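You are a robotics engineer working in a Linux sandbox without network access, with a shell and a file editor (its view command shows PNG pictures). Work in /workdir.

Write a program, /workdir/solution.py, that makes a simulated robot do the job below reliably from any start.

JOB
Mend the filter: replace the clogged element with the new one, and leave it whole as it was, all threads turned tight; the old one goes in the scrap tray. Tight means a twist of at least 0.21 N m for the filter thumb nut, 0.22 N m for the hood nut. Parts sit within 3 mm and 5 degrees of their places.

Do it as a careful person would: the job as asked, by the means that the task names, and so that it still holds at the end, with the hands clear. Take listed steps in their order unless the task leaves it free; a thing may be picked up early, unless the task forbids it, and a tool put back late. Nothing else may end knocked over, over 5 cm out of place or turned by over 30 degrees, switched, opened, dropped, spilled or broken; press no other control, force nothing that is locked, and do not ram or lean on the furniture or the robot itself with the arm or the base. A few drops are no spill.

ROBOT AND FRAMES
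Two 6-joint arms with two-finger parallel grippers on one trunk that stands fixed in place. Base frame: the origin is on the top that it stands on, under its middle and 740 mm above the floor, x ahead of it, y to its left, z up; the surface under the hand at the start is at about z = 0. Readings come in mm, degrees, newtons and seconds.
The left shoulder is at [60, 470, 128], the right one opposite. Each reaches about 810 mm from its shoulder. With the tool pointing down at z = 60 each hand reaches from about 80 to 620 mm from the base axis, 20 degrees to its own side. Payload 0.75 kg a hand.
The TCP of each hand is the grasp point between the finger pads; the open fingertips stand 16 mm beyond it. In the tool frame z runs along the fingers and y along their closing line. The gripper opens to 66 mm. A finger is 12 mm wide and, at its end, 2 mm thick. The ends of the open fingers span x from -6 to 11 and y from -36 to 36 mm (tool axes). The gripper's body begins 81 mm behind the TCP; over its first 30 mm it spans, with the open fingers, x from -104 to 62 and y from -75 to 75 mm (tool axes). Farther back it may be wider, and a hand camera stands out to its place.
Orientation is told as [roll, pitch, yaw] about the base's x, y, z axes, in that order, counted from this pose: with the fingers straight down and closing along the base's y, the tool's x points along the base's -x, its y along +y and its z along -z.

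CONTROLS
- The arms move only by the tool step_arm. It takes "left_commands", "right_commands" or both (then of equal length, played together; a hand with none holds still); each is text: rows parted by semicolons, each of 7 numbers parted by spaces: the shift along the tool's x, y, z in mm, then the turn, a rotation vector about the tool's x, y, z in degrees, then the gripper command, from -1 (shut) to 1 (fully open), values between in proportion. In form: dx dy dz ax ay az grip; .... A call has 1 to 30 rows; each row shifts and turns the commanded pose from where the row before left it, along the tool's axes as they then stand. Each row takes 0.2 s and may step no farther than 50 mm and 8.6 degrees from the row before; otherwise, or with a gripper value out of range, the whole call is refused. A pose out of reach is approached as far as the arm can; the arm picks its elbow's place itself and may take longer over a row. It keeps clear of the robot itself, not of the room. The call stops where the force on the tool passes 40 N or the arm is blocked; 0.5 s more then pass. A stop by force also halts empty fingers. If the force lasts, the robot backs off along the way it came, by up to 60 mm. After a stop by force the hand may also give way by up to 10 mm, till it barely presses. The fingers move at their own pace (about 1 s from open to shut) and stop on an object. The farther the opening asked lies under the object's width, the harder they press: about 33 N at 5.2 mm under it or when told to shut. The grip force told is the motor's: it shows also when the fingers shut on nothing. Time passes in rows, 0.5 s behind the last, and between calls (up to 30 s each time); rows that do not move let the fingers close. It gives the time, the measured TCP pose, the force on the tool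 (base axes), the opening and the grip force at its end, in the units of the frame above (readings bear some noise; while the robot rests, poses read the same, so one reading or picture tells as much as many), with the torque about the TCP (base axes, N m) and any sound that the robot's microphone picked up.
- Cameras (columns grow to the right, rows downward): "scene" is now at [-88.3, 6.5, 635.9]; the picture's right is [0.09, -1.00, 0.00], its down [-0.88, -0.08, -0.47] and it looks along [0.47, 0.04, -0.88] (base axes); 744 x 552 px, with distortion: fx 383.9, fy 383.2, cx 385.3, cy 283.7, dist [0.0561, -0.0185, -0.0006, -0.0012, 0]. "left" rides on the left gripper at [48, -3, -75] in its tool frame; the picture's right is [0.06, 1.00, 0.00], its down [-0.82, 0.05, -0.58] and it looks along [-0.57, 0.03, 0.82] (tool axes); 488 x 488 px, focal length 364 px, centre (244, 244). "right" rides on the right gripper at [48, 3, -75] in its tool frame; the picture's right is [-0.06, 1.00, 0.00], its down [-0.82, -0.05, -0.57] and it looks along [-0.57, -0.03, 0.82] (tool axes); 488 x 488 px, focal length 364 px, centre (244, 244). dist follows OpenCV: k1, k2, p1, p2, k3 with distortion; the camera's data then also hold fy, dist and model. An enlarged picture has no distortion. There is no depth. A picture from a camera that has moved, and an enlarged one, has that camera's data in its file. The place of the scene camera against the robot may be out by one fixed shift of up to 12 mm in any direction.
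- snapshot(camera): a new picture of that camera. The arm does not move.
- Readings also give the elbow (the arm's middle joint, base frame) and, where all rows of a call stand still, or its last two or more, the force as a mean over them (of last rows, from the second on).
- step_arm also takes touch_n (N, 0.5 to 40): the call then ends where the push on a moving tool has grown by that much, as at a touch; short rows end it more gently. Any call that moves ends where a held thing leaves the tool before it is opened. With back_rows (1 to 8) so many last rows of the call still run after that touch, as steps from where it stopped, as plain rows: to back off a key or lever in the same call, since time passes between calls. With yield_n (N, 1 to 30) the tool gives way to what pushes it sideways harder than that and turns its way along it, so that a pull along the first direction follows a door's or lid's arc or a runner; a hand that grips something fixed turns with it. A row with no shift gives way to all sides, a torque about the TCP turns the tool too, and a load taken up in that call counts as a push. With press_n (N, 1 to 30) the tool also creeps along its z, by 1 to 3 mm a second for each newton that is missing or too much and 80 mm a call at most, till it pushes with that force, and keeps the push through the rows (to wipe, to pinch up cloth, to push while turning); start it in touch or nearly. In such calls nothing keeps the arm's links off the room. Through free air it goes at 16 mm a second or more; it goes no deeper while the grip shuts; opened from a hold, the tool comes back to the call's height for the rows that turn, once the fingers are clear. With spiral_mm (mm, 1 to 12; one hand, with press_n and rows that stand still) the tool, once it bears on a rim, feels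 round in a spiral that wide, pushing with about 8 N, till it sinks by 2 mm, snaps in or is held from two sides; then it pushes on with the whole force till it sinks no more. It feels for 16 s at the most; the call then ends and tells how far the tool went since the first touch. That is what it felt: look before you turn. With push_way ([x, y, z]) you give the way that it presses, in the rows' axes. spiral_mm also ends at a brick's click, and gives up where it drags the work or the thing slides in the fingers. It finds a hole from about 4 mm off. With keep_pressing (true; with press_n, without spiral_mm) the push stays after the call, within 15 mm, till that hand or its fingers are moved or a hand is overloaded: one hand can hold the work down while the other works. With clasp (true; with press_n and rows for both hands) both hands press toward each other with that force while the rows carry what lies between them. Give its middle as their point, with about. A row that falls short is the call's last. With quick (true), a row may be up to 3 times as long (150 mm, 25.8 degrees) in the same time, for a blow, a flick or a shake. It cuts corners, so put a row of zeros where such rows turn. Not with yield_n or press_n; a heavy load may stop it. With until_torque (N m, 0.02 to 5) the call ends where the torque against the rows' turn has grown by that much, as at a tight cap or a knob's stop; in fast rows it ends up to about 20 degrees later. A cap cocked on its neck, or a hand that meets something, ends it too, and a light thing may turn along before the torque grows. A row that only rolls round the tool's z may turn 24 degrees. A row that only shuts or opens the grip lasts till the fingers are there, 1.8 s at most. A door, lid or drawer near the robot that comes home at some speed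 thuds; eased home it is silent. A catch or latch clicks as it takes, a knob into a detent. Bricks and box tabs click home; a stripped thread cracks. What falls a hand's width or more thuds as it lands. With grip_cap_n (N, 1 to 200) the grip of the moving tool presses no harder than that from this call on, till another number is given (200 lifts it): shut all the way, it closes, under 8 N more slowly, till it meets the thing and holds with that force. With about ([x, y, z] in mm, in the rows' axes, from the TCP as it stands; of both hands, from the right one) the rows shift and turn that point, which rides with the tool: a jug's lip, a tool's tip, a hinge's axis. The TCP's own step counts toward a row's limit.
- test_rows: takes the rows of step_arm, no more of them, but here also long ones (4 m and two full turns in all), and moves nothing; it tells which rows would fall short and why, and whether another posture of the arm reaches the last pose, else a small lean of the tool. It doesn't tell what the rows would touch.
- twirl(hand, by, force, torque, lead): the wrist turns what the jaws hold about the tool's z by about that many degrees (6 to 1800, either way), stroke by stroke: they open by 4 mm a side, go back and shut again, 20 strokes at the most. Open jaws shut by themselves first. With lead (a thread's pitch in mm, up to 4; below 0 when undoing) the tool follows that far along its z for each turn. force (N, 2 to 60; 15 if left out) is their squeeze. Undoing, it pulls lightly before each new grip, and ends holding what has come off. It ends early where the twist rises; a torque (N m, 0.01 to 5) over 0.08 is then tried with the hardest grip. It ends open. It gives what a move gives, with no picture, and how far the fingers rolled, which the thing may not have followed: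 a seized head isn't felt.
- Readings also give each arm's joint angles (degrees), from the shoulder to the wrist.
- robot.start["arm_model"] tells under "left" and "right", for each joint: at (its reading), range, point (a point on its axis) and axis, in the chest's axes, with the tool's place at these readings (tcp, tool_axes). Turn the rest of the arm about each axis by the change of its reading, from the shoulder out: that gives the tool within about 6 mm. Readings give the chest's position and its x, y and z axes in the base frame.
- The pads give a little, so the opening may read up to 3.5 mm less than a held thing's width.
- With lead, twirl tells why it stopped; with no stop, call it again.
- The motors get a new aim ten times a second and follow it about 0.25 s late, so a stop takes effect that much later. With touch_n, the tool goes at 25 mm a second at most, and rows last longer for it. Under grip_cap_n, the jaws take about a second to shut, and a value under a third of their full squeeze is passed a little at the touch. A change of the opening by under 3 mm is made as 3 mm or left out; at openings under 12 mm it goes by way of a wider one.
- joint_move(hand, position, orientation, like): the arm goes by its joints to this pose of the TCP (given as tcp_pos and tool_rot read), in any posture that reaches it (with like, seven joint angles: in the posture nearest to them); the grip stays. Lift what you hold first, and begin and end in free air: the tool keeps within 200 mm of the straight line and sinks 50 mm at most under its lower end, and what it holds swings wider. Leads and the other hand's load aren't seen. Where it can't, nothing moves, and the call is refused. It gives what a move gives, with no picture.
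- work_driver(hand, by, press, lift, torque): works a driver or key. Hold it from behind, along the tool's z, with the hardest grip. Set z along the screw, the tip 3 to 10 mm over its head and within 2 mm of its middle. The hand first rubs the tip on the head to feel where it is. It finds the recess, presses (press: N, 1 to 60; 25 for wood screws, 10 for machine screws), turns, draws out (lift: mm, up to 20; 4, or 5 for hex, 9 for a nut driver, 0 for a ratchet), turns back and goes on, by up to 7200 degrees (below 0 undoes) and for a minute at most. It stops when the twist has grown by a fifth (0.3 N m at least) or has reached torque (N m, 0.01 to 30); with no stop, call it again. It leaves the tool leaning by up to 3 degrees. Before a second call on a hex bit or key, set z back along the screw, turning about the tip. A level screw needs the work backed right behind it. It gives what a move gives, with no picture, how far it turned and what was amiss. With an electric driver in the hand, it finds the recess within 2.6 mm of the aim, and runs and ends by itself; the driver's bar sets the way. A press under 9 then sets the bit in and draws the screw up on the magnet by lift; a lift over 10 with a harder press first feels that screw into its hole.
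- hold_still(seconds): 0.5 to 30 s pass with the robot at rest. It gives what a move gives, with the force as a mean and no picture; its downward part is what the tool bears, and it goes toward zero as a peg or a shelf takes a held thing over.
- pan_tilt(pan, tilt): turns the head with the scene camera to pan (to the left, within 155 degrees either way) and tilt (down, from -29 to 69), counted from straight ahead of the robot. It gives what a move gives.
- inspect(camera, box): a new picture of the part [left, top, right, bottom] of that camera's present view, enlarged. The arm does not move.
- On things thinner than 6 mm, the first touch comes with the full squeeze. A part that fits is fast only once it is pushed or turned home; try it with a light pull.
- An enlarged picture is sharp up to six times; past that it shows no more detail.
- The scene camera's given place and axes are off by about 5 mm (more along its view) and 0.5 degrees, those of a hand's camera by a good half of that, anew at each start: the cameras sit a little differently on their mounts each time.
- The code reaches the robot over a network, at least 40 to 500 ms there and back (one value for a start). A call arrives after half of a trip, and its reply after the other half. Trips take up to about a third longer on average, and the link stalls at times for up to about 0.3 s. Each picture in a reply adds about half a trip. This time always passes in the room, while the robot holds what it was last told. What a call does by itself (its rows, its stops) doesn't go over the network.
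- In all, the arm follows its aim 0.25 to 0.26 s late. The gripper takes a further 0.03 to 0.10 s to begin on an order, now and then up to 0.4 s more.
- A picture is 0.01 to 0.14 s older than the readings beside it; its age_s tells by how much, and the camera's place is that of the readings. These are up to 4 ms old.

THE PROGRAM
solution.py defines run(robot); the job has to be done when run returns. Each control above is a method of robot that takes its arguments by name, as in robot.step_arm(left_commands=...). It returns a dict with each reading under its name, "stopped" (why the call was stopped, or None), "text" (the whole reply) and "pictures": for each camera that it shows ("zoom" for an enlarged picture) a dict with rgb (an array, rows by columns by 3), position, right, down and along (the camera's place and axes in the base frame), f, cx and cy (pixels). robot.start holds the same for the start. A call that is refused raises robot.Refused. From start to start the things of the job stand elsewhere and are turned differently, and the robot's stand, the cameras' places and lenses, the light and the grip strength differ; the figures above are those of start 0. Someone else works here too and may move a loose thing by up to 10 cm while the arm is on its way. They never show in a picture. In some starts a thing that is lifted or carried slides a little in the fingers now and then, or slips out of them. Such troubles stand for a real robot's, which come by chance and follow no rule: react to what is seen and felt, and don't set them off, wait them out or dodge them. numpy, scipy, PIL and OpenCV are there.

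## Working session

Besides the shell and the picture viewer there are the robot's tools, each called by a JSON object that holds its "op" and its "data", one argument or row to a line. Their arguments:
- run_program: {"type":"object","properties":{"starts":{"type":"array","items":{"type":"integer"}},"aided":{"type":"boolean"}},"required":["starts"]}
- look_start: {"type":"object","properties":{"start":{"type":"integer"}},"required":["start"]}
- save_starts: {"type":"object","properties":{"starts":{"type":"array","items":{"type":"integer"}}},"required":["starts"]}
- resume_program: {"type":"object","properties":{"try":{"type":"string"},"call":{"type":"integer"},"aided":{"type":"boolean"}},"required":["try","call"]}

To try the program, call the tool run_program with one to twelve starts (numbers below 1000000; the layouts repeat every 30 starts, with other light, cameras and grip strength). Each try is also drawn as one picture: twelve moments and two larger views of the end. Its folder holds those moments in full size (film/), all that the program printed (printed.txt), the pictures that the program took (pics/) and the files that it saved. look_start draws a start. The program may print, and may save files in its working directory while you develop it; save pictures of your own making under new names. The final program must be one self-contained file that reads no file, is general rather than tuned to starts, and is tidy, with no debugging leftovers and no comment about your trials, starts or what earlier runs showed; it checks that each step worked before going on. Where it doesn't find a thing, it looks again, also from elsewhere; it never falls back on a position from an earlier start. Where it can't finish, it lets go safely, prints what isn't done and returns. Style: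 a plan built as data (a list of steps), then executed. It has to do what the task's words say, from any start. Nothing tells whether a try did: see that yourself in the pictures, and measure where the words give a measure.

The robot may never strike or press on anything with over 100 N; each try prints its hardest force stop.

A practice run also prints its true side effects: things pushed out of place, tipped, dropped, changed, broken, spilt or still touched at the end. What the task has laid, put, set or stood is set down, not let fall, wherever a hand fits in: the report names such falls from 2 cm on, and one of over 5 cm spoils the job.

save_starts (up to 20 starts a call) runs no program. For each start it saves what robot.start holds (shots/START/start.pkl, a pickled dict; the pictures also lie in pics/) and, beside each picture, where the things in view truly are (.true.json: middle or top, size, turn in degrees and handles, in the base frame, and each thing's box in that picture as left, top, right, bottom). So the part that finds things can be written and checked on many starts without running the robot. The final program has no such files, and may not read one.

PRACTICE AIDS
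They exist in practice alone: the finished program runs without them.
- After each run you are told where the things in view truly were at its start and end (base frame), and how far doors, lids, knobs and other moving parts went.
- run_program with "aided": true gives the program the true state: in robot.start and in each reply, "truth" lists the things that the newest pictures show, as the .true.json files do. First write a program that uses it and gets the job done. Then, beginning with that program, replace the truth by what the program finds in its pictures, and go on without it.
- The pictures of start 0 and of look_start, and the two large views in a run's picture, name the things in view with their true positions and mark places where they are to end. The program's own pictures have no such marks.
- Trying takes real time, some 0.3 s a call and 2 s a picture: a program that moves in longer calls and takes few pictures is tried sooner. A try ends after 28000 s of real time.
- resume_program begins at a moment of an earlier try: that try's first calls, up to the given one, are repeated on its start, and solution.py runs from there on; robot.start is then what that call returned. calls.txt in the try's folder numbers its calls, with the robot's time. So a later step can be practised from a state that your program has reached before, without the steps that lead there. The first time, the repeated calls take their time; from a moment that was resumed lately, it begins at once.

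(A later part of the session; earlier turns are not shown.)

```bash
cd /workdir/dev; cat src/3_vision.py
```

```text
# ---------------------------------------------------------------- seeing

SURE, PLAIN = 0.45, 0.65        # shares of a thing's edges that a picture bears out


class View:
    """A picture with its camera. The mask tells which pixels show the room, not the fingers."""

    def __init__(self, picture, frame=None):
        self.picture, self.rgb = picture, np.asarray(picture["rgb"], np.float32)
        self.frame = camera_frame(picture) if frame is None else frame
        self.focal = np.array([picture["f"], picture.get("fy", picture["f"])], float)
        self.centre = np.array([picture["cx"], picture["cy"]], float) - 0.5
        self.distortion = np.array(picture.get("dist", np.zeros(5)), float)
        self.smooth = cv2.GaussianBlur(self.rgb, (0, 0), 0.7)
        self.mask = np.zeros(self.rgb.shape[:2], np.uint8)
        self.mask[3:-3, 3:-3] = 1
        self.slopes = {}

    def project(self, points, frame=None):
        frame = self.frame if frame is None else frame
        local = (points - frame[:3, 3]) @ frame[:3, :3]
        flat = local[..., :2] / np.maximum(local[..., 2:], 1.0)
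        if self.distortion.any():
            square = np.minimum((flat ** 2).sum(-1, keepdims=True), 3.0)
            flat = flat * (1 + square * (self.distortion[0] + square * self.distortion[1]))
        return flat * self.focal + self.centre

    def ground(self, pixels, height=0.0):
        """The points at this height that the pixels show."""
        matrix = np.array([[self.focal[0], 0, self.centre[0]], [0, self.focal[1], self.centre[1]], [0, 0, 1]])
        flat = cv2.undistortPoints(np.reshape(pixels, (-1, 1, 2)).astype(float), matrix, self.distortion)[:, 0]
        rays = np.c_[flat, np.ones(len(flat))] @ self.frame[:3, :3].T
        return self.frame[:3, 3] + rays * (height - self.frame[2, 3]) / np.minimum(rays[:, 2:], -0.05)

    def across(self, points, tangents):
        """Pixels of edge points, and the unit vectors across the edge there."""
        pixels = self.project(points)
        along = self.project(points + 0.1 * tangents) - pixels
        along /= norm(along, axis=-1, keepdims=True) + 1e-12
        return pixels, np.stack([-along[..., 1], along[..., 0]], -1)

    def cells(self, pixels):
        rows, columns = self.mask.shape
        whole = np.rint(pixels).astype(int)
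        return np.clip(whole[..., 1], 0, rows - 1), np.clip(whole[..., 0], 0, columns - 1)

    def shows(self, pixels):
        return self.mask[self.cells(pixels)] > 0

    def scale_at(self, point):
        """Pixels a millimetre."""
        return self.focal[0] / max((point - self.frame[:3, 3]) @ self.frame[:3, 2], 20.0)

    def slope(self, blur):
        """Per pixel: strength of the edge times (cos, sin) of twice its normal's angle."""
        if blur not in self.slopes:
            image = cv2.GaussianBlur(np.log(self.rgb + 25), (0, 0), blur)
            dx, dy = (cv2.Sobel(image, -1, *order) * blur / 8 for order in ((1, 0), (0, 1)))
            field = np.stack([(dx * dx - dy * dy).mean(2), 2 * (dx * dy).mean(2)], -1)
            size = norm(field, axis=2, keepdims=True) + 1e-12
            self.slopes[blur] = field / size * np.minimum(np.sqrt(size) / 0.05, 1) * self.mask[..., None]
        return self.slopes[blur]

    def nearest_edges(self, pixels, normals, reach):
        """How far along each normal the picture's edge lies, and whether there is one."""
        steps = np.arange(-np.ceil(reach) - 1, np.ceil(reach) + 1.1, 0.5)
        sideways = normals[:, ::-1] * [1, -1]
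        profile = 0
        for aside in (-1.2, 0, 1.2):
            spots = ((pixels + aside * sideways)[:, None] + normals[:, None] * steps[:, None]).astype(np.float32)
            profile = profile + cv2.remap(self.smooth, spots, None, cv2.INTER_LINEAR, borderMode=cv2.BORDER_REPLICATE) / 3
        jump = norm(profile[:, 2:] - profile[:, :-2], axis=2)
        before, here, after = jump[:, :-2], jump[:, 1:-1], jump[:, 2:]
        contrast = here / (profile[:, 2:-2].mean(2) + 25)
        merit = np.minimum(contrast, 0.2) * ((here >= before) & (here > after)) * np.exp(-(steps[2:-2] / reach) ** 2)
        best = np.arange(len(pixels)), merit.argmax(1)
        fine = (before - after)[best] / np.minimum((before + after - 2 * here)[best], -1e-6)
        return steps[2:-2][best[1]] + np.clip(fine, -1, 1) / 4, (merit[best] > 0) & (contrast[best] > 0.04)


def camera_frame(picture):
    left, _, right = np.linalg.svd(np.array([picture["right"], picture["down"], picture["along"]], float).T)
    return pose(picture["position"], left @ right)


def edge_points(shape, eye, gap):
    """Points on a shape's edges and outline as seen from the eye, about gap apart, and their tangents."""
    points, tangents = [], []
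    lines, rings = list(shape.lines), list(shape.rings)
    for radius, foot, top in shape.tiers:
        rings += [(radius, foot), (radius, top)] if top - foot > 2 else [(radius, top)]
        if top - foot > 4:
            half = np.degrees(np.arccos(min(radius / max(norm(eye[:2]), 1e-6), 1.0)))
            for side in (-half, half):
                rim = spin(2, bearing(eye) + side)[:, 0] * radius
                lines.append((rim + foot * UP, rim + top * UP))
    for radius, z in rings:
        angle = np.linspace(0, 2 * np.pi, max(int(2 * np.pi * radius / gap), 12), endpoint=False)
        points.append(np.stack([radius * np.cos(angle), radius * np.sin(angle), z + 0 * angle], 1))
        tangents.append(np.stack([-np.sin(angle), np.cos(angle), 0 * angle], 1))
    for start, end in lines:
        way = np.subtract(end, start)
        shares = np.linspace(0, 1, max(int(norm(way) / gap), 2) + 2)[1:-1, None]
        points.append(start + shares * way)
        tangents.append(np.tile(way / norm(way), (len(shares), 1)))
    return np.vstack(points), np.vstack(tangents)


def hidden(points, eye, things):
    """Which points lie behind or within one of the things, each a (shape, frame)."""
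    covered = np.zeros(len(points), bool)
    for shape, frame in things:
        back = inv(frame)
        start = carried(back, eye)
        rays = carried(back, points) - start + 1e-9
        square, dot = (rays[:, :2] ** 2).sum(1), rays[:, :2] @ start[:2]
        for radius, foot, top in shape.tiers:
            root = dot ** 2 - square * (start[:2] @ start[:2] - (radius - 0.3) ** 2)
            half = np.sqrt(np.maximum(root, 0))
            ends = (np.array([[foot - 0.01], [top - 0.2]]) - start[2]) / rays[:, 2]
            enter = np.maximum(np.maximum((-dot - half) / square, ends.min(0)), 0)
            leave = np.minimum(np.minimum((-dot + half) / square, ends.max(0)), 1)
            covered |= (root > 0) & (enter < leave - 0.002)
    return covered


def visible_edges(view, things, others=(), gap=2.5):
    """The edge points of the things that neither they nor the others hide, with their tangents."""
    eye = view.frame[:3, 3]
    points, tangents = [], []
    for shape, frame in things:
        own, along = edge_points(shape, carried(inv(frame), eye), gap)
        points.append(carried(frame, own))
        tangents.append(along @ frame[:3, :3].T)
    points, tangents = np.vstack(points), np.vstack(tangents)
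    seen = ~hidden(points, eye, list(things) + list(others))
    return points[seen], tangents[seen]


def best_shift(view, points, tangents, shifts, grid):
    """Of the shifts, which lie grid apart, the one that lays the edges best on the picture's."""
    middle = shifts.mean(0)
    if not len(points):
        return middle
    _, normals = view.across(points + middle, tangents)
    doubled = np.stack([normals[:, 0] ** 2 - normals[:, 1] ** 2, 2 * normals[:, 0] * normals[:, 1]], -1)
    blur = max(round(0.6 * grid * view.scale_at(points.mean(0) + middle) * 2) / 2, 1.0)
    cells = view.cells(view.project(points + shifts[:, None]))
    counted = np.maximum(view.mask[cells].sum(1), 0.6 * len(points))
    scores = (view.slope(blur)[cells] * doubled).sum((1, 2)) / counted
    return shifts[scores.argmax()]


def lattice(reach, grid):
    """Shifts up to reach = (x, y, z) either way."""
    steps = [np.arange(-(r // grid), r // grid + 1) * grid for r in reach]
    return np.stack(np.meshgrid(*steps), -1).reshape(-1, 3).astype(float)


@dataclass
class Match:
    """Edge points of a model and the lines in a picture on which they were found."""
    view: View
    points: np.ndarray
    spots: np.ndarray
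    normals: np.ndarray
    sought: int

    def misses(self, move=np.eye(4), camera=None):
        return ((self.view.project(carried(move, self.points), camera) - self.spots) * self.normals).sum(1)

    def share(self, move=np.eye(4), camera=None):
        """How many of the edge points sought lie on an edge of the picture."""
        slack = max(0.25 * self.view.scale_at(self.points.mean(0)), 0.9) if len(self.points) else 0
        return np.sum(np.abs(self.misses(move, camera)) < slack) / max(self.sought, 40)


def match_edges(view, points, tangents, reach):
    pixels, normals = view.across(points, tangents)
    shown = view.shows(pixels)
    if not shown.any():
        return Match(view, points[:0], pixels[:0], normals[:0], 0)
    points, pixels, normals = points[shown], pixels[shown], normals[shown]
    off, found = view.nearest_edges(pixels, normals, reach)
    return Match(view, points[found], (pixels + normals * off[:, None])[found], normals[found], len(points))


def solve(misses, start, doubt, noise, expected=0.0):
    """Robust fit of values to misses, in pixels, which count less beyond noise.

    The values are expected with the covariance `doubt`. Gives them and their new covariance.
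    """
    values, known = np.array(start, float), inv(doubt)
    for _ in range(4):
        now = misses(values)
        slopes = np.stack([(misses(values + step) - now) * 1e3 for step in np.eye(len(values)) * 1e-3], 1)
        weights = 1 / (1 + (now / noise) ** 2) / (3 * noise) ** 2
        doubt = inv(slopes.T * weights @ slopes + known)
        values -= doubt @ (slopes.T * weights @ now + known @ (values - expected))
    return values, doubt


def spread(*sizes):
    """Covariance of independent values of these likely sizes."""
    return np.diag(np.square(np.hstack(sizes)))


def guesses(doubt, count):
    """No change, and then changes of the sizes that the doubt allows."""
    return np.random.default_rng(0).multivariate_normal(np.zeros(len(doubt)), doubt, count) * (np.arange(count) > 0)[:, None]


def locate(view, things, reach, leeway, others=(), grid=1.5):
    """Search within reach = (x, y, z) of where the things are thought to be, and fit them as one, within the leeway.

    Gives the move and the share of their edges that the picture bears out.
    """
    shape, frame = things[0]
    pivot = pose(carried(frame, UP * shape.height / 2))

    def move(change):
        return nudged(pivot, change) @ inv(pivot)

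    def edges(change, gap):
        return visible_edges(view, [(shape, move(change) @ frame) for shape, frame in things], others, gap)

    best = np.eye(4), 0.0
    for change in guesses(spread(leeway), 8):
        change[:3] += best_shift(view, *edges(change, 3.5), lattice(reach, grid), grid)
        expected = np.r_[change[:3] * np.sign(reach), STILL]
        for near in (4, 3, 2, 1.5, 1.5):
            match, undo = match_edges(view, *edges(change, 2.5), near), inv(move(change))
            change, _ = solve(lambda x: match.misses(move(x) @ undo), change, spread(leeway), near / 4, expected)
        best = max(best, (move(change), match.share(move(change) @ undo)), key=lambda result: result[1])
        if best[1] > 0.85:
            break
    return best


def locate_loose(view, shape, frame, reach, grid=1.5):
    """Find a thing that stands or lies on the ground near this frame. Gives its frame and its share."""
    move, share = locate(view, [(shape, frame)], (reach, reach, 0), (3, 3, 2.5, 0.5, 0.5, 8 if lies(frame) else 0.01), grid=grid)
    return levelled(move @ frame), share


def finger_corners(width, side):
    """In the tool frame: the tip's far and near inner corners, its near outer one, and points up two edges."""
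    corners = np.array([(-1.95, 0, 16.5), (7.65, 0.1, 16.5), (7.65, 1.95, 16.5), (12.7, 12.7, -8), (-22.5, 5.7, -40)])
    return (corners + [0, width / 2, 0]) * [1, side, 1]


def mask_fingers(view, tool, width):
    for side in (1, -1):
        far, near, outer, back, inner = finger_corners(width, side)
        outline = [far, near, outer, outer + 2.2 * (back - outer), (0, side * (width / 2 + 30), -55), far + 1.4 * (inner - far)]
        polygon = np.rint(view.project(carried(tool, outline))).astype(np.int32)
        cv2.fillPoly(view.mask, [polygon], 0)
        cv2.polylines(view.mask, [polygon], True, 0, 7)


def camera_on_tool(picture, given, width):
    """Where a hand camera truly sits on its tool, found from the fingers in its picture."""
    view, edges = View(picture, given), []
    for side in (1, -1):
        far, near, outer, back, inner = finger_corners(width, side)
        edges += [(near, far), (outer, back), (far, inner)]
    points, tangents = edge_points(Shape("fingers", lines=tuple(edges)), UP, 1.2)
    start = np.r_[-best_shift(view, points, tangents, lattice((10, 10, 10), 1.0), 1.0), STILL]
    change = start
    for reach in (5, 3, 2, 1.5):
        view.frame = nudged(given, change)
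        match = match_edges(view, points, tangents, reach)
        change, _ = solve(lambda x: match.misses(camera=nudged(given, x)), change, spread([3] * 3, [0.25] * 3), reach / 4)
    return nudged(given, change)
```

```bash
cd /workdir/dev; cat src/4_arm.py
```

```text
# ---------------------------------------------------------------- the arms

UPPER_ARM, FOREARM, HAND, ELBOW_CRANK = 305.85, 300.0, 199.7, 11.23
FLANGE = spin(1, 90)
LOWEST = np.array([-170, -95, 30, -170, 15, -168])          # joint angles that moves keep within
HIGHEST = np.array([170, 66, 170, 170, 122, 168])
STIFFNESS = np.array([1.3, 2.3, 3.2, 0.4, 1.3, 0.15])       # N m a degree
FINE = np.array([0.11, 0.11, 0.15, 0.28, 0.28, 1.0])        # degrees that move the tool by about 1 mm
FIRST_DOUBT = spread([0.9, 0.6, 0.6, 2.8, 1.6, 2.8], [12, 12, 5])
FULL_OPENING = 66.0
GAIN = 0.8
LAG = 5.5                                                   # so far behind its command, the tool has met something
FELL_SHORT = "a row fell short"


class Arm:
    """One arm, moved in joint angles with its sag and friction made up for.

    A joint rests anywhere within a band round its command. `way` tells for each joint at which
    end of the band (-1 to 1) it is being pulled, and `aim` where the command is reckoned to stand.
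    `errors`, six joint offsets and a shift, lead from the readings to the true pose.
    """

    def __init__(self, robot, side):
        self.robot, self.side = robot, side
        self.mirror = 1 if side == "right" else -1
        self.shoulder = np.array([60.0, -470.0 * self.mirror, 128.0])
        self.errors, self.doubt = np.zeros(9), FIRST_DOUBT
        self.way, self.slack = np.zeros(6), np.ones(6)
        self.opening = FULL_OPENING
        self.held, self.grip = None, pose()         # the part in the fingers, and the tool's pose in its frame
        self.lean, self.askew = 0, False            # how it was taken, and whether it has shifted too far since
        self.read(robot.start)
        self.given_mount = inv(self.forward(self.joints)) @ camera_frame(robot.start["pictures"][side])
        self.mount = self.given_mount
        self.resync()

    # kinematics

    def links(self, joints):
        """Points on and directions of the six axes, and the tool's pose."""
        waist = spin(2, self.mirror * joints[0])
        elbow = self.shoulder + waist @ spin(1, joints[1] + ELBOW_CRANK)[:, 2] * UPPER_ARM
        forearm = waist @ spin(1, joints[1] + joints[2] - 90)
        wrist = elbow + forearm[:, 0] * FOREARM
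        rolled = forearm @ spin(0, self.mirror * joints[3])
        hand = rolled @ spin(1, joints[4])
        tool = pose(wrist + hand[:, 0] * HAND, hand @ spin(0, self.mirror * joints[5]) @ FLANGE)
        axes = [self.mirror * UP, waist[:, 1], waist[:, 1], self.mirror * forearm[:, 0], rolled[:, 1], self.mirror * hand[:, 0]]
        return np.array([self.shoulder, self.shoulder, elbow, wrist, wrist, wrist]), np.array(axes), tool

    def forward(self, joints):
        return self.links(joints)[2]

    def inverse(self, tool):
        wrist = tool[:3, 3] - tool[:3, 2] * HAND - self.shoulder
        bend = np.arccos(np.clip((wrist @ wrist - UPPER_ARM ** 2 - FOREARM ** 2) / (2 * UPPER_ARM * FOREARM), -1, 1))
        slant = np.arctan2(norm(wrist[:2]), wrist[2]) - np.arctan2(FOREARM * np.sin(bend), UPPER_ARM + FOREARM * np.cos(bend))
        bend, slant = np.degrees([bend, slant])
        rest = (spin(2, bearing(wrist)) @ spin(1, slant + bend - 90)).T @ tool[:3, :3] @ FLANGE.T
        return np.array([self.mirror * bearing(wrist), slant - ELBOW_CRANK, bend + ELBOW_CRANK,
                         self.mirror * bearing([-rest[2, 0], rest[1, 0]]), tilt_of(rest[::-1, ::-1]),
                         self.mirror * bearing([rest[0, 2], rest[0, 1]])])

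    def tool_at(self, joints, errors=None):
        errors = self.errors if errors is None else errors
        return shifted(self.forward(joints + errors[:6]), errors[6:9])

    def joints_for(self, tool):
        return self.inverse(shifted(tool, -self.errors[6:])) - self.errors[:6]

    def spare(self, tool):
        """By about how far the pose lies within the arm's reach."""
        joints = self.joints_for(tool)
        return np.min(np.minimum(joints - LOWEST, HIGHEST - joints) * [6, 6, 1.1, 3.5, 3.5, 3.5])

    def reaches(self, tool):
        return self.spare(tool) > 0

    def check_reach(self, tool):
        if self.spare(tool) < -6:
            raise Trouble(f"the {self.side} arm does not reach")

    def heading_to(self, place):
        return bearing(np.asarray(place)[:2] - self.shoulder[:2])

    def aimed_at(self, target, distance, heading, lean):
        """The tool's pose from which its camera looks at the target."""
        camera = pose(axes=tool_axes(heading, lean)) @ self.mount
        return pose(target - carried(camera, distance * UP), tool_axes(heading, lean))

    @property
    def tool(self):
        return self.tool_at(self.joints)

    @property
    def load(self):
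        """The frame of the held part."""
        return self.tool @ inv(self.grip)

    @property
    def upside_down(self):
        """Whether the held part has its underside toward the wrist."""
        return self.grip[2, 2] > 0

    def grips(self, part):
        return self.opening == 0 and -5 < self.width - part.width < 2

    @property
    def twist(self):
        """The torque against a clockwise turn of the hand."""
        return -self.torque @ self.tool[:3, 2]

    # sag and friction

    def give(self, joints, force):
        """How far the command has to lead each joint for the tool to push with this force."""
        points, axes, tool = self.links(joints)
        return np.cross(axes, tool[:3, 3] - points) @ force / 1000 / STIFFNESS

    def band(self, joints):
        """The middle and the half width of each joint's band."""
        points, _, tool = self.links(joints)
        out = [norm(p[:2] - self.shoulder[:2]) / 1000 for p in (points[2], points[3], tool[:3, 3])]
        moment = 8.8 * out[0] * np.sign(joints[1] + ELBOW_CRANK) + 8.8 * out[1] + 2.6 * out[2]
        middle = np.array([0, -0.19 * moment, -0.4, 0, 0, 0]) + self.give(joints, (self.held.weight if self.held else 0) * UP)
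        return middle, self.slack * [0.23, 0.58 + 0.08 * moment, 0.46, 0.2, 0.25, 0.2]

    def lead(self, joints, way):
        middle, half = self.band(joints)
        return middle + way * half

    def strain(self):
        """How far the command stands from the middle of each band, by the motors' torques in free air."""
        points, axes, _ = self.links(self.joints)
        torques = np.r_[np.cross(axes[:3], points[3] - points[:3]) @ self.force / 1000, axes[3:] @ self.torque]
        return ([0, 0.8, 0, 0, 0, 0] - torques) / STIFFNESS

    def resync(self):
        """Work out the standing command anew, after the robot has changed it."""
        self.way = np.clip(self.strain() / self.band(self.joints)[1], -1, 1)
        self.aim = self.joints + self.lead(self.joints, 0) + self.strain()

    def learn(self, moving):
        """Correct the reckoning in free air. Joints that have just been moving rest at the end of their band."""
        middle, half = self.band(self.joints)
        error = self.joints + middle + self.strain() - self.aim
        self.aim = self.aim + error * (0.3 if np.abs(error).max() < 2 else 1)
        self.slack = np.clip(self.slack * (1 + 0.08 * moving * (self.strain() * self.way / half - 1)), 0.5, 1.6)

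    # talking to the robot

    def read(self, reply):
        place, angles = reply[self.side + "_tcp_pos"], reply[self.side + "_tool_rot"]
        self.joints = self.inverse(pose(place, Rotation.from_euler("xyz", angles, degrees=True).as_matrix() @ FINGERS_DOWN))
        self.force = np.array(reply[self.side + "_ft_force"], float)
        self.torque = np.array(reply[self.side + "_wrist_torque"], float)
        self.width = reply[self.side + "_gripper_width"]
        self.stopped = reply["stopped"] or (FELL_SHORT if "hand out of reach" in reply["text"] else None)

    def play(self, rows, **options):
        """Run rows of (shift, turn, opening). Tells whether they all ran."""
        for first in range(0, len(rows), 30):
            text = "; ".join(" ".join(f"{v:.4f}" for v in (*shift, *turn, 2 * opening / FULL_OPENING - 1))
                             for shift, turn, opening in rows[first:first + 30])
            self.read(self.robot.step_arm(**{self.side + "_commands": text}, **options))
            if self.stopped:
                self.resync()
                return False
        return True

    def rows_to(self, aims):
        """Rows that take the command through these joint angles."""
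        rows, last = [], self.forward(self.aim)
        for self.aim in aims:
            start, end = last, self.forward(self.aim)
            step = inv(start) @ end
            count = int(max(norm(step[:3, 3]) / 48, norm(turn_of(step[:3, :3])) / 8.4)) + 1
            for k in range(count):
                here = between(start, end, (k + 1) / count)
                step, last = inv(last) @ here, here
                rows.append((step[:3, 3], turn_of(step[:3, :3]), self.opening))
        return rows

    def rows_to_relax(self):
        """Rows that put the command in the middle of the bands, where the arm neither pushes nor creeps."""
        self.way = np.zeros(6)
        return self.rows_to([self.joints + self.lead(self.joints, self.way)])

    def rows_to_grip(self, opening):
        self.opening = float(np.clip(opening, 0, FULL_OPENING))
        return [(STILL, STILL, self.opening)] * 3

    def rows_to_roll(self, degrees, pace=23.0):
        """Rows that turn the hand about its own axis, clockwise as seen from the wrist."""
        count = int(abs(degrees) / pace) + 1
        self.aim = self.aim + np.eye(6)[5] * self.mirror * degrees
        return [(STILL, UP * degrees / count, self.opening)] * count

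    def wait(self, seconds):
        self.read(self.robot.hold_still(seconds=seconds))
        self.resync()

    def relax(self):
        self.play(self.rows_to_relax())

    def shut(self):
        self.play(self.rows_to_grip(0))

    def release(self, opening=FULL_OPENING, roll=0.0):
        rows = self.rows_to_relax() + self.rows_to_grip(self.opening)[:2] + self.rows_to_grip(opening)
        self.play(rows + (self.rows_to_roll(roll) if roll else []))

    def follow(self, path, **options):
        """Lead the joints through the path, taking up their slack first. Tells whether all rows ran."""
        aims, last = [], self.joints
        for k, joints in enumerate(path):
            ahead = path[min(k + 2, len(path) - 1)] - last
            self.way = np.where(np.abs(ahead) > 0.3 * FINE, np.sign(ahead), self.way)
            if k == 0:
                aims.append(last + self.lead(last, 0.8 * self.way))
            aims.append(joints + self.lead(joints, self.way))
            last = joints
        return self.play(self.rows_to(aims), **options)

    def travel(self, path):
        """Follow the path through free air."""
        before = self.joints
        if not self.follow(path):
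            raise Trouble(f"the {self.side} arm was stopped ({self.stopped})")
        self.learn((self.joints - before) * self.way > 0.5)

    def sweep(self, corners, pace):
        """Joint angles along the way by the joints through these poses, about pace a row at most."""
        path, last = [], self.joints
        for joints in map(self.joints_for, corners):
            length = np.abs((joints - last) * [8, 8, 8, 5, 5, 4]).max()
            if length > 1:
                path += [last + (joints - last) * share for share in eased(length, pace)]
            last = joints
        return path or [last]

    def line(self, goal, pace):
        """Joint angles along the straight way to the goal, pace a row at most, eased at both ends."""
        start = self.tool
        length = max(norm(goal[:3, 3] - start[:3, 3]), 2 * norm(turn_of(goal[:3, :3] @ start[:3, :3].T)))
        return [self.joints_for(between(start, goal, share)) for share in eased(length, pace)]

    def miss(self, goal):
        """The shift and the turn that lead from the tool to the goal."""
        tool = self.tool
        return np.r_[goal[:3, 3] - tool[:3, 3], turn_of(goal[:3, :3] @ tool[:3, :3].T)]

    def close_in(self, goal, within=(0.7, 1.2)):
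        """Creep up on a near goal, to within so much (sideways, up or down).

        The shoulder has by far the most slack, so the other joints make up for its small misses.
        A joint that turns round takes up less than its slack, so as not to overshoot.
        """
        unit = np.array([within[0], within[0], within[1], within[0], within[0], 3.0])
        for _ in range(8):
            before, miss = self.joints, self.miss(goal) / unit
            if np.abs(miss).max() < 1:
                break
            points, axes, tool = self.links(before + self.errors[:6])
            effect = np.c_[np.radians(np.cross(axes, tool[:3, 3] - points)), axes].T / unit[:, None]
            steps = [np.linalg.lstsq(effect * used, miss, rcond=None)[0] for used in ([1, 0, 1, 1, 1, 1], [1] * 6)]
            step = steps[int(np.abs(miss - effect @ steps[0]).max() > 0.7)]
            step[norm(effect, axis=0) * np.abs(step) < 0.3] = 0
            turning = (step != 0) & (np.sign(step) != self.way)
            self.way = np.where(turning, np.sign(step), self.way)
            if not self.play(self.rows_to([GAIN * step + np.where(turning, before + self.lead(before, 0.8 * self.way), self.aim)])):
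                raise Trouble(f"the {self.side} arm was stopped ({self.stopped})")
            self.learn((self.joints - before) * self.way > 0.4 * FINE)

    def go(self, goal, pace=8.0, within=(0.7, 1.2)):
        """Go straight to the goal through free air."""
        self.check_reach(goal)
        if np.abs(self.miss(goal)).max() > 4:
            self.travel(self.line(goal, pace))
        self.close_in(goal, within)

    def settle(self, goal, pace):
        """Go to the goal and make sure that the arm doesn't creep on."""
        for _ in range(3):
            self.go(goal, pace)
            self.relax()
            if np.abs(self.miss(goal)[:3]).max() < 1.8:
                return

    def feel(self, goal, pace=5.0, start=None, push=0.0):
        """Go toward the goal by short steps till something holds the tool back. Tells whether it does.

        A stretched arm lags at the lightest touch; with a push it goes on till it presses that much harder.
        """
        start = self.tool if start is None else start
        length, gone, last = norm((goal - start)[:3, 3]), 0.0, self.joints
        way = (goal - start)[:3, 3] / length
        spring = (self.tool_at(last + self.give(last, push * way)) - self.tool)[:3, 3] @ way
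        while gone < length:
            behind = gone - (self.tool - start)[:3, 3] @ way
            if behind > LAG + spring or behind > 2.5 and -self.force @ way > 22:
                return True
            gone = min(gone + np.clip(pace + spring - behind, 2, pace), length)
            joints = self.joints_for(between(start, goal, gone / length))
            self.way = np.where(np.abs(joints - last) > 0.2 * FINE, np.sign(joints - last), self.way)
            if not self.play(self.rows_to([q + self.lead(q, self.way) for q in ((last + joints) / 2, joints)])):
                return True
            last = joints
        return self.miss(goal)[:3] @ way > LAG

    def look(self):
        picture = self.robot.snapshot(camera=self.side)["pictures"][self.side]
        self.joints = self.inverse(camera_frame(picture) @ inv(self.given_mount))
        view = View(picture, self.tool @ self.mount)
        mask_fingers(view, self.tool, self.width)
        return view

    def calibrate(self, view, things, others, reach, least):
        """Correct the arm's errors by a fresh picture of things whose place is known.

        Gives the share of their edges that the picture bears out; under `least` nothing changes.
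        """
        def camera(x):
            return nudged(self.tool_at(self.joints, x) @ self.mount, x[9:])

        expected, doubt = np.r_[self.errors, np.zeros(6)], spread([0.05] * 6, [0.6] * 3, [0.3] * 3, [0.15] * 3)
        doubt[:9, :9] += self.doubt
        fits = []
        for values in expected + guesses(doubt, 2 * reach):
            view.frame = camera(values)
            values[6:9] -= best_shift(view, *visible_edges(view, things, others, 3.5), lattice((reach, reach, 0), 1.5), 1.5)
            for near in (8, 5, 3, 2, 1.5, 1.5):
                view.frame = camera(values)
                match = match_edges(view, *visible_edges(view, things, others), near)
                values, left = solve(lambda x: match.misses(camera=camera(x)), values, doubt, near / 4, expected)
            fits.append((match.share(camera=camera(values)), values, left))
            share, values, left = max(fits, key=lambda fit: fit[0])
            if share > PLAIN and len(fits) > 3 + reach // 3:
                break
        if share >= least:
            self.errors, self.doubt = values[:9], left[:9, :9]
        view.frame = camera(values if share >= least else expected)
        return share


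def eased(length, pace):
    """Shares of a way, one a row, starting and ending gently."""
    rising, step = [], min(1.5, pace)
    while 2 * sum(rising) < length:
        rising.append(step)
        step = min(2 * step, pace)
    steps = np.array(rising + rising[::-1] if length > 1.5 else [1.0])
    return np.cumsum(steps) / steps.sum()
```

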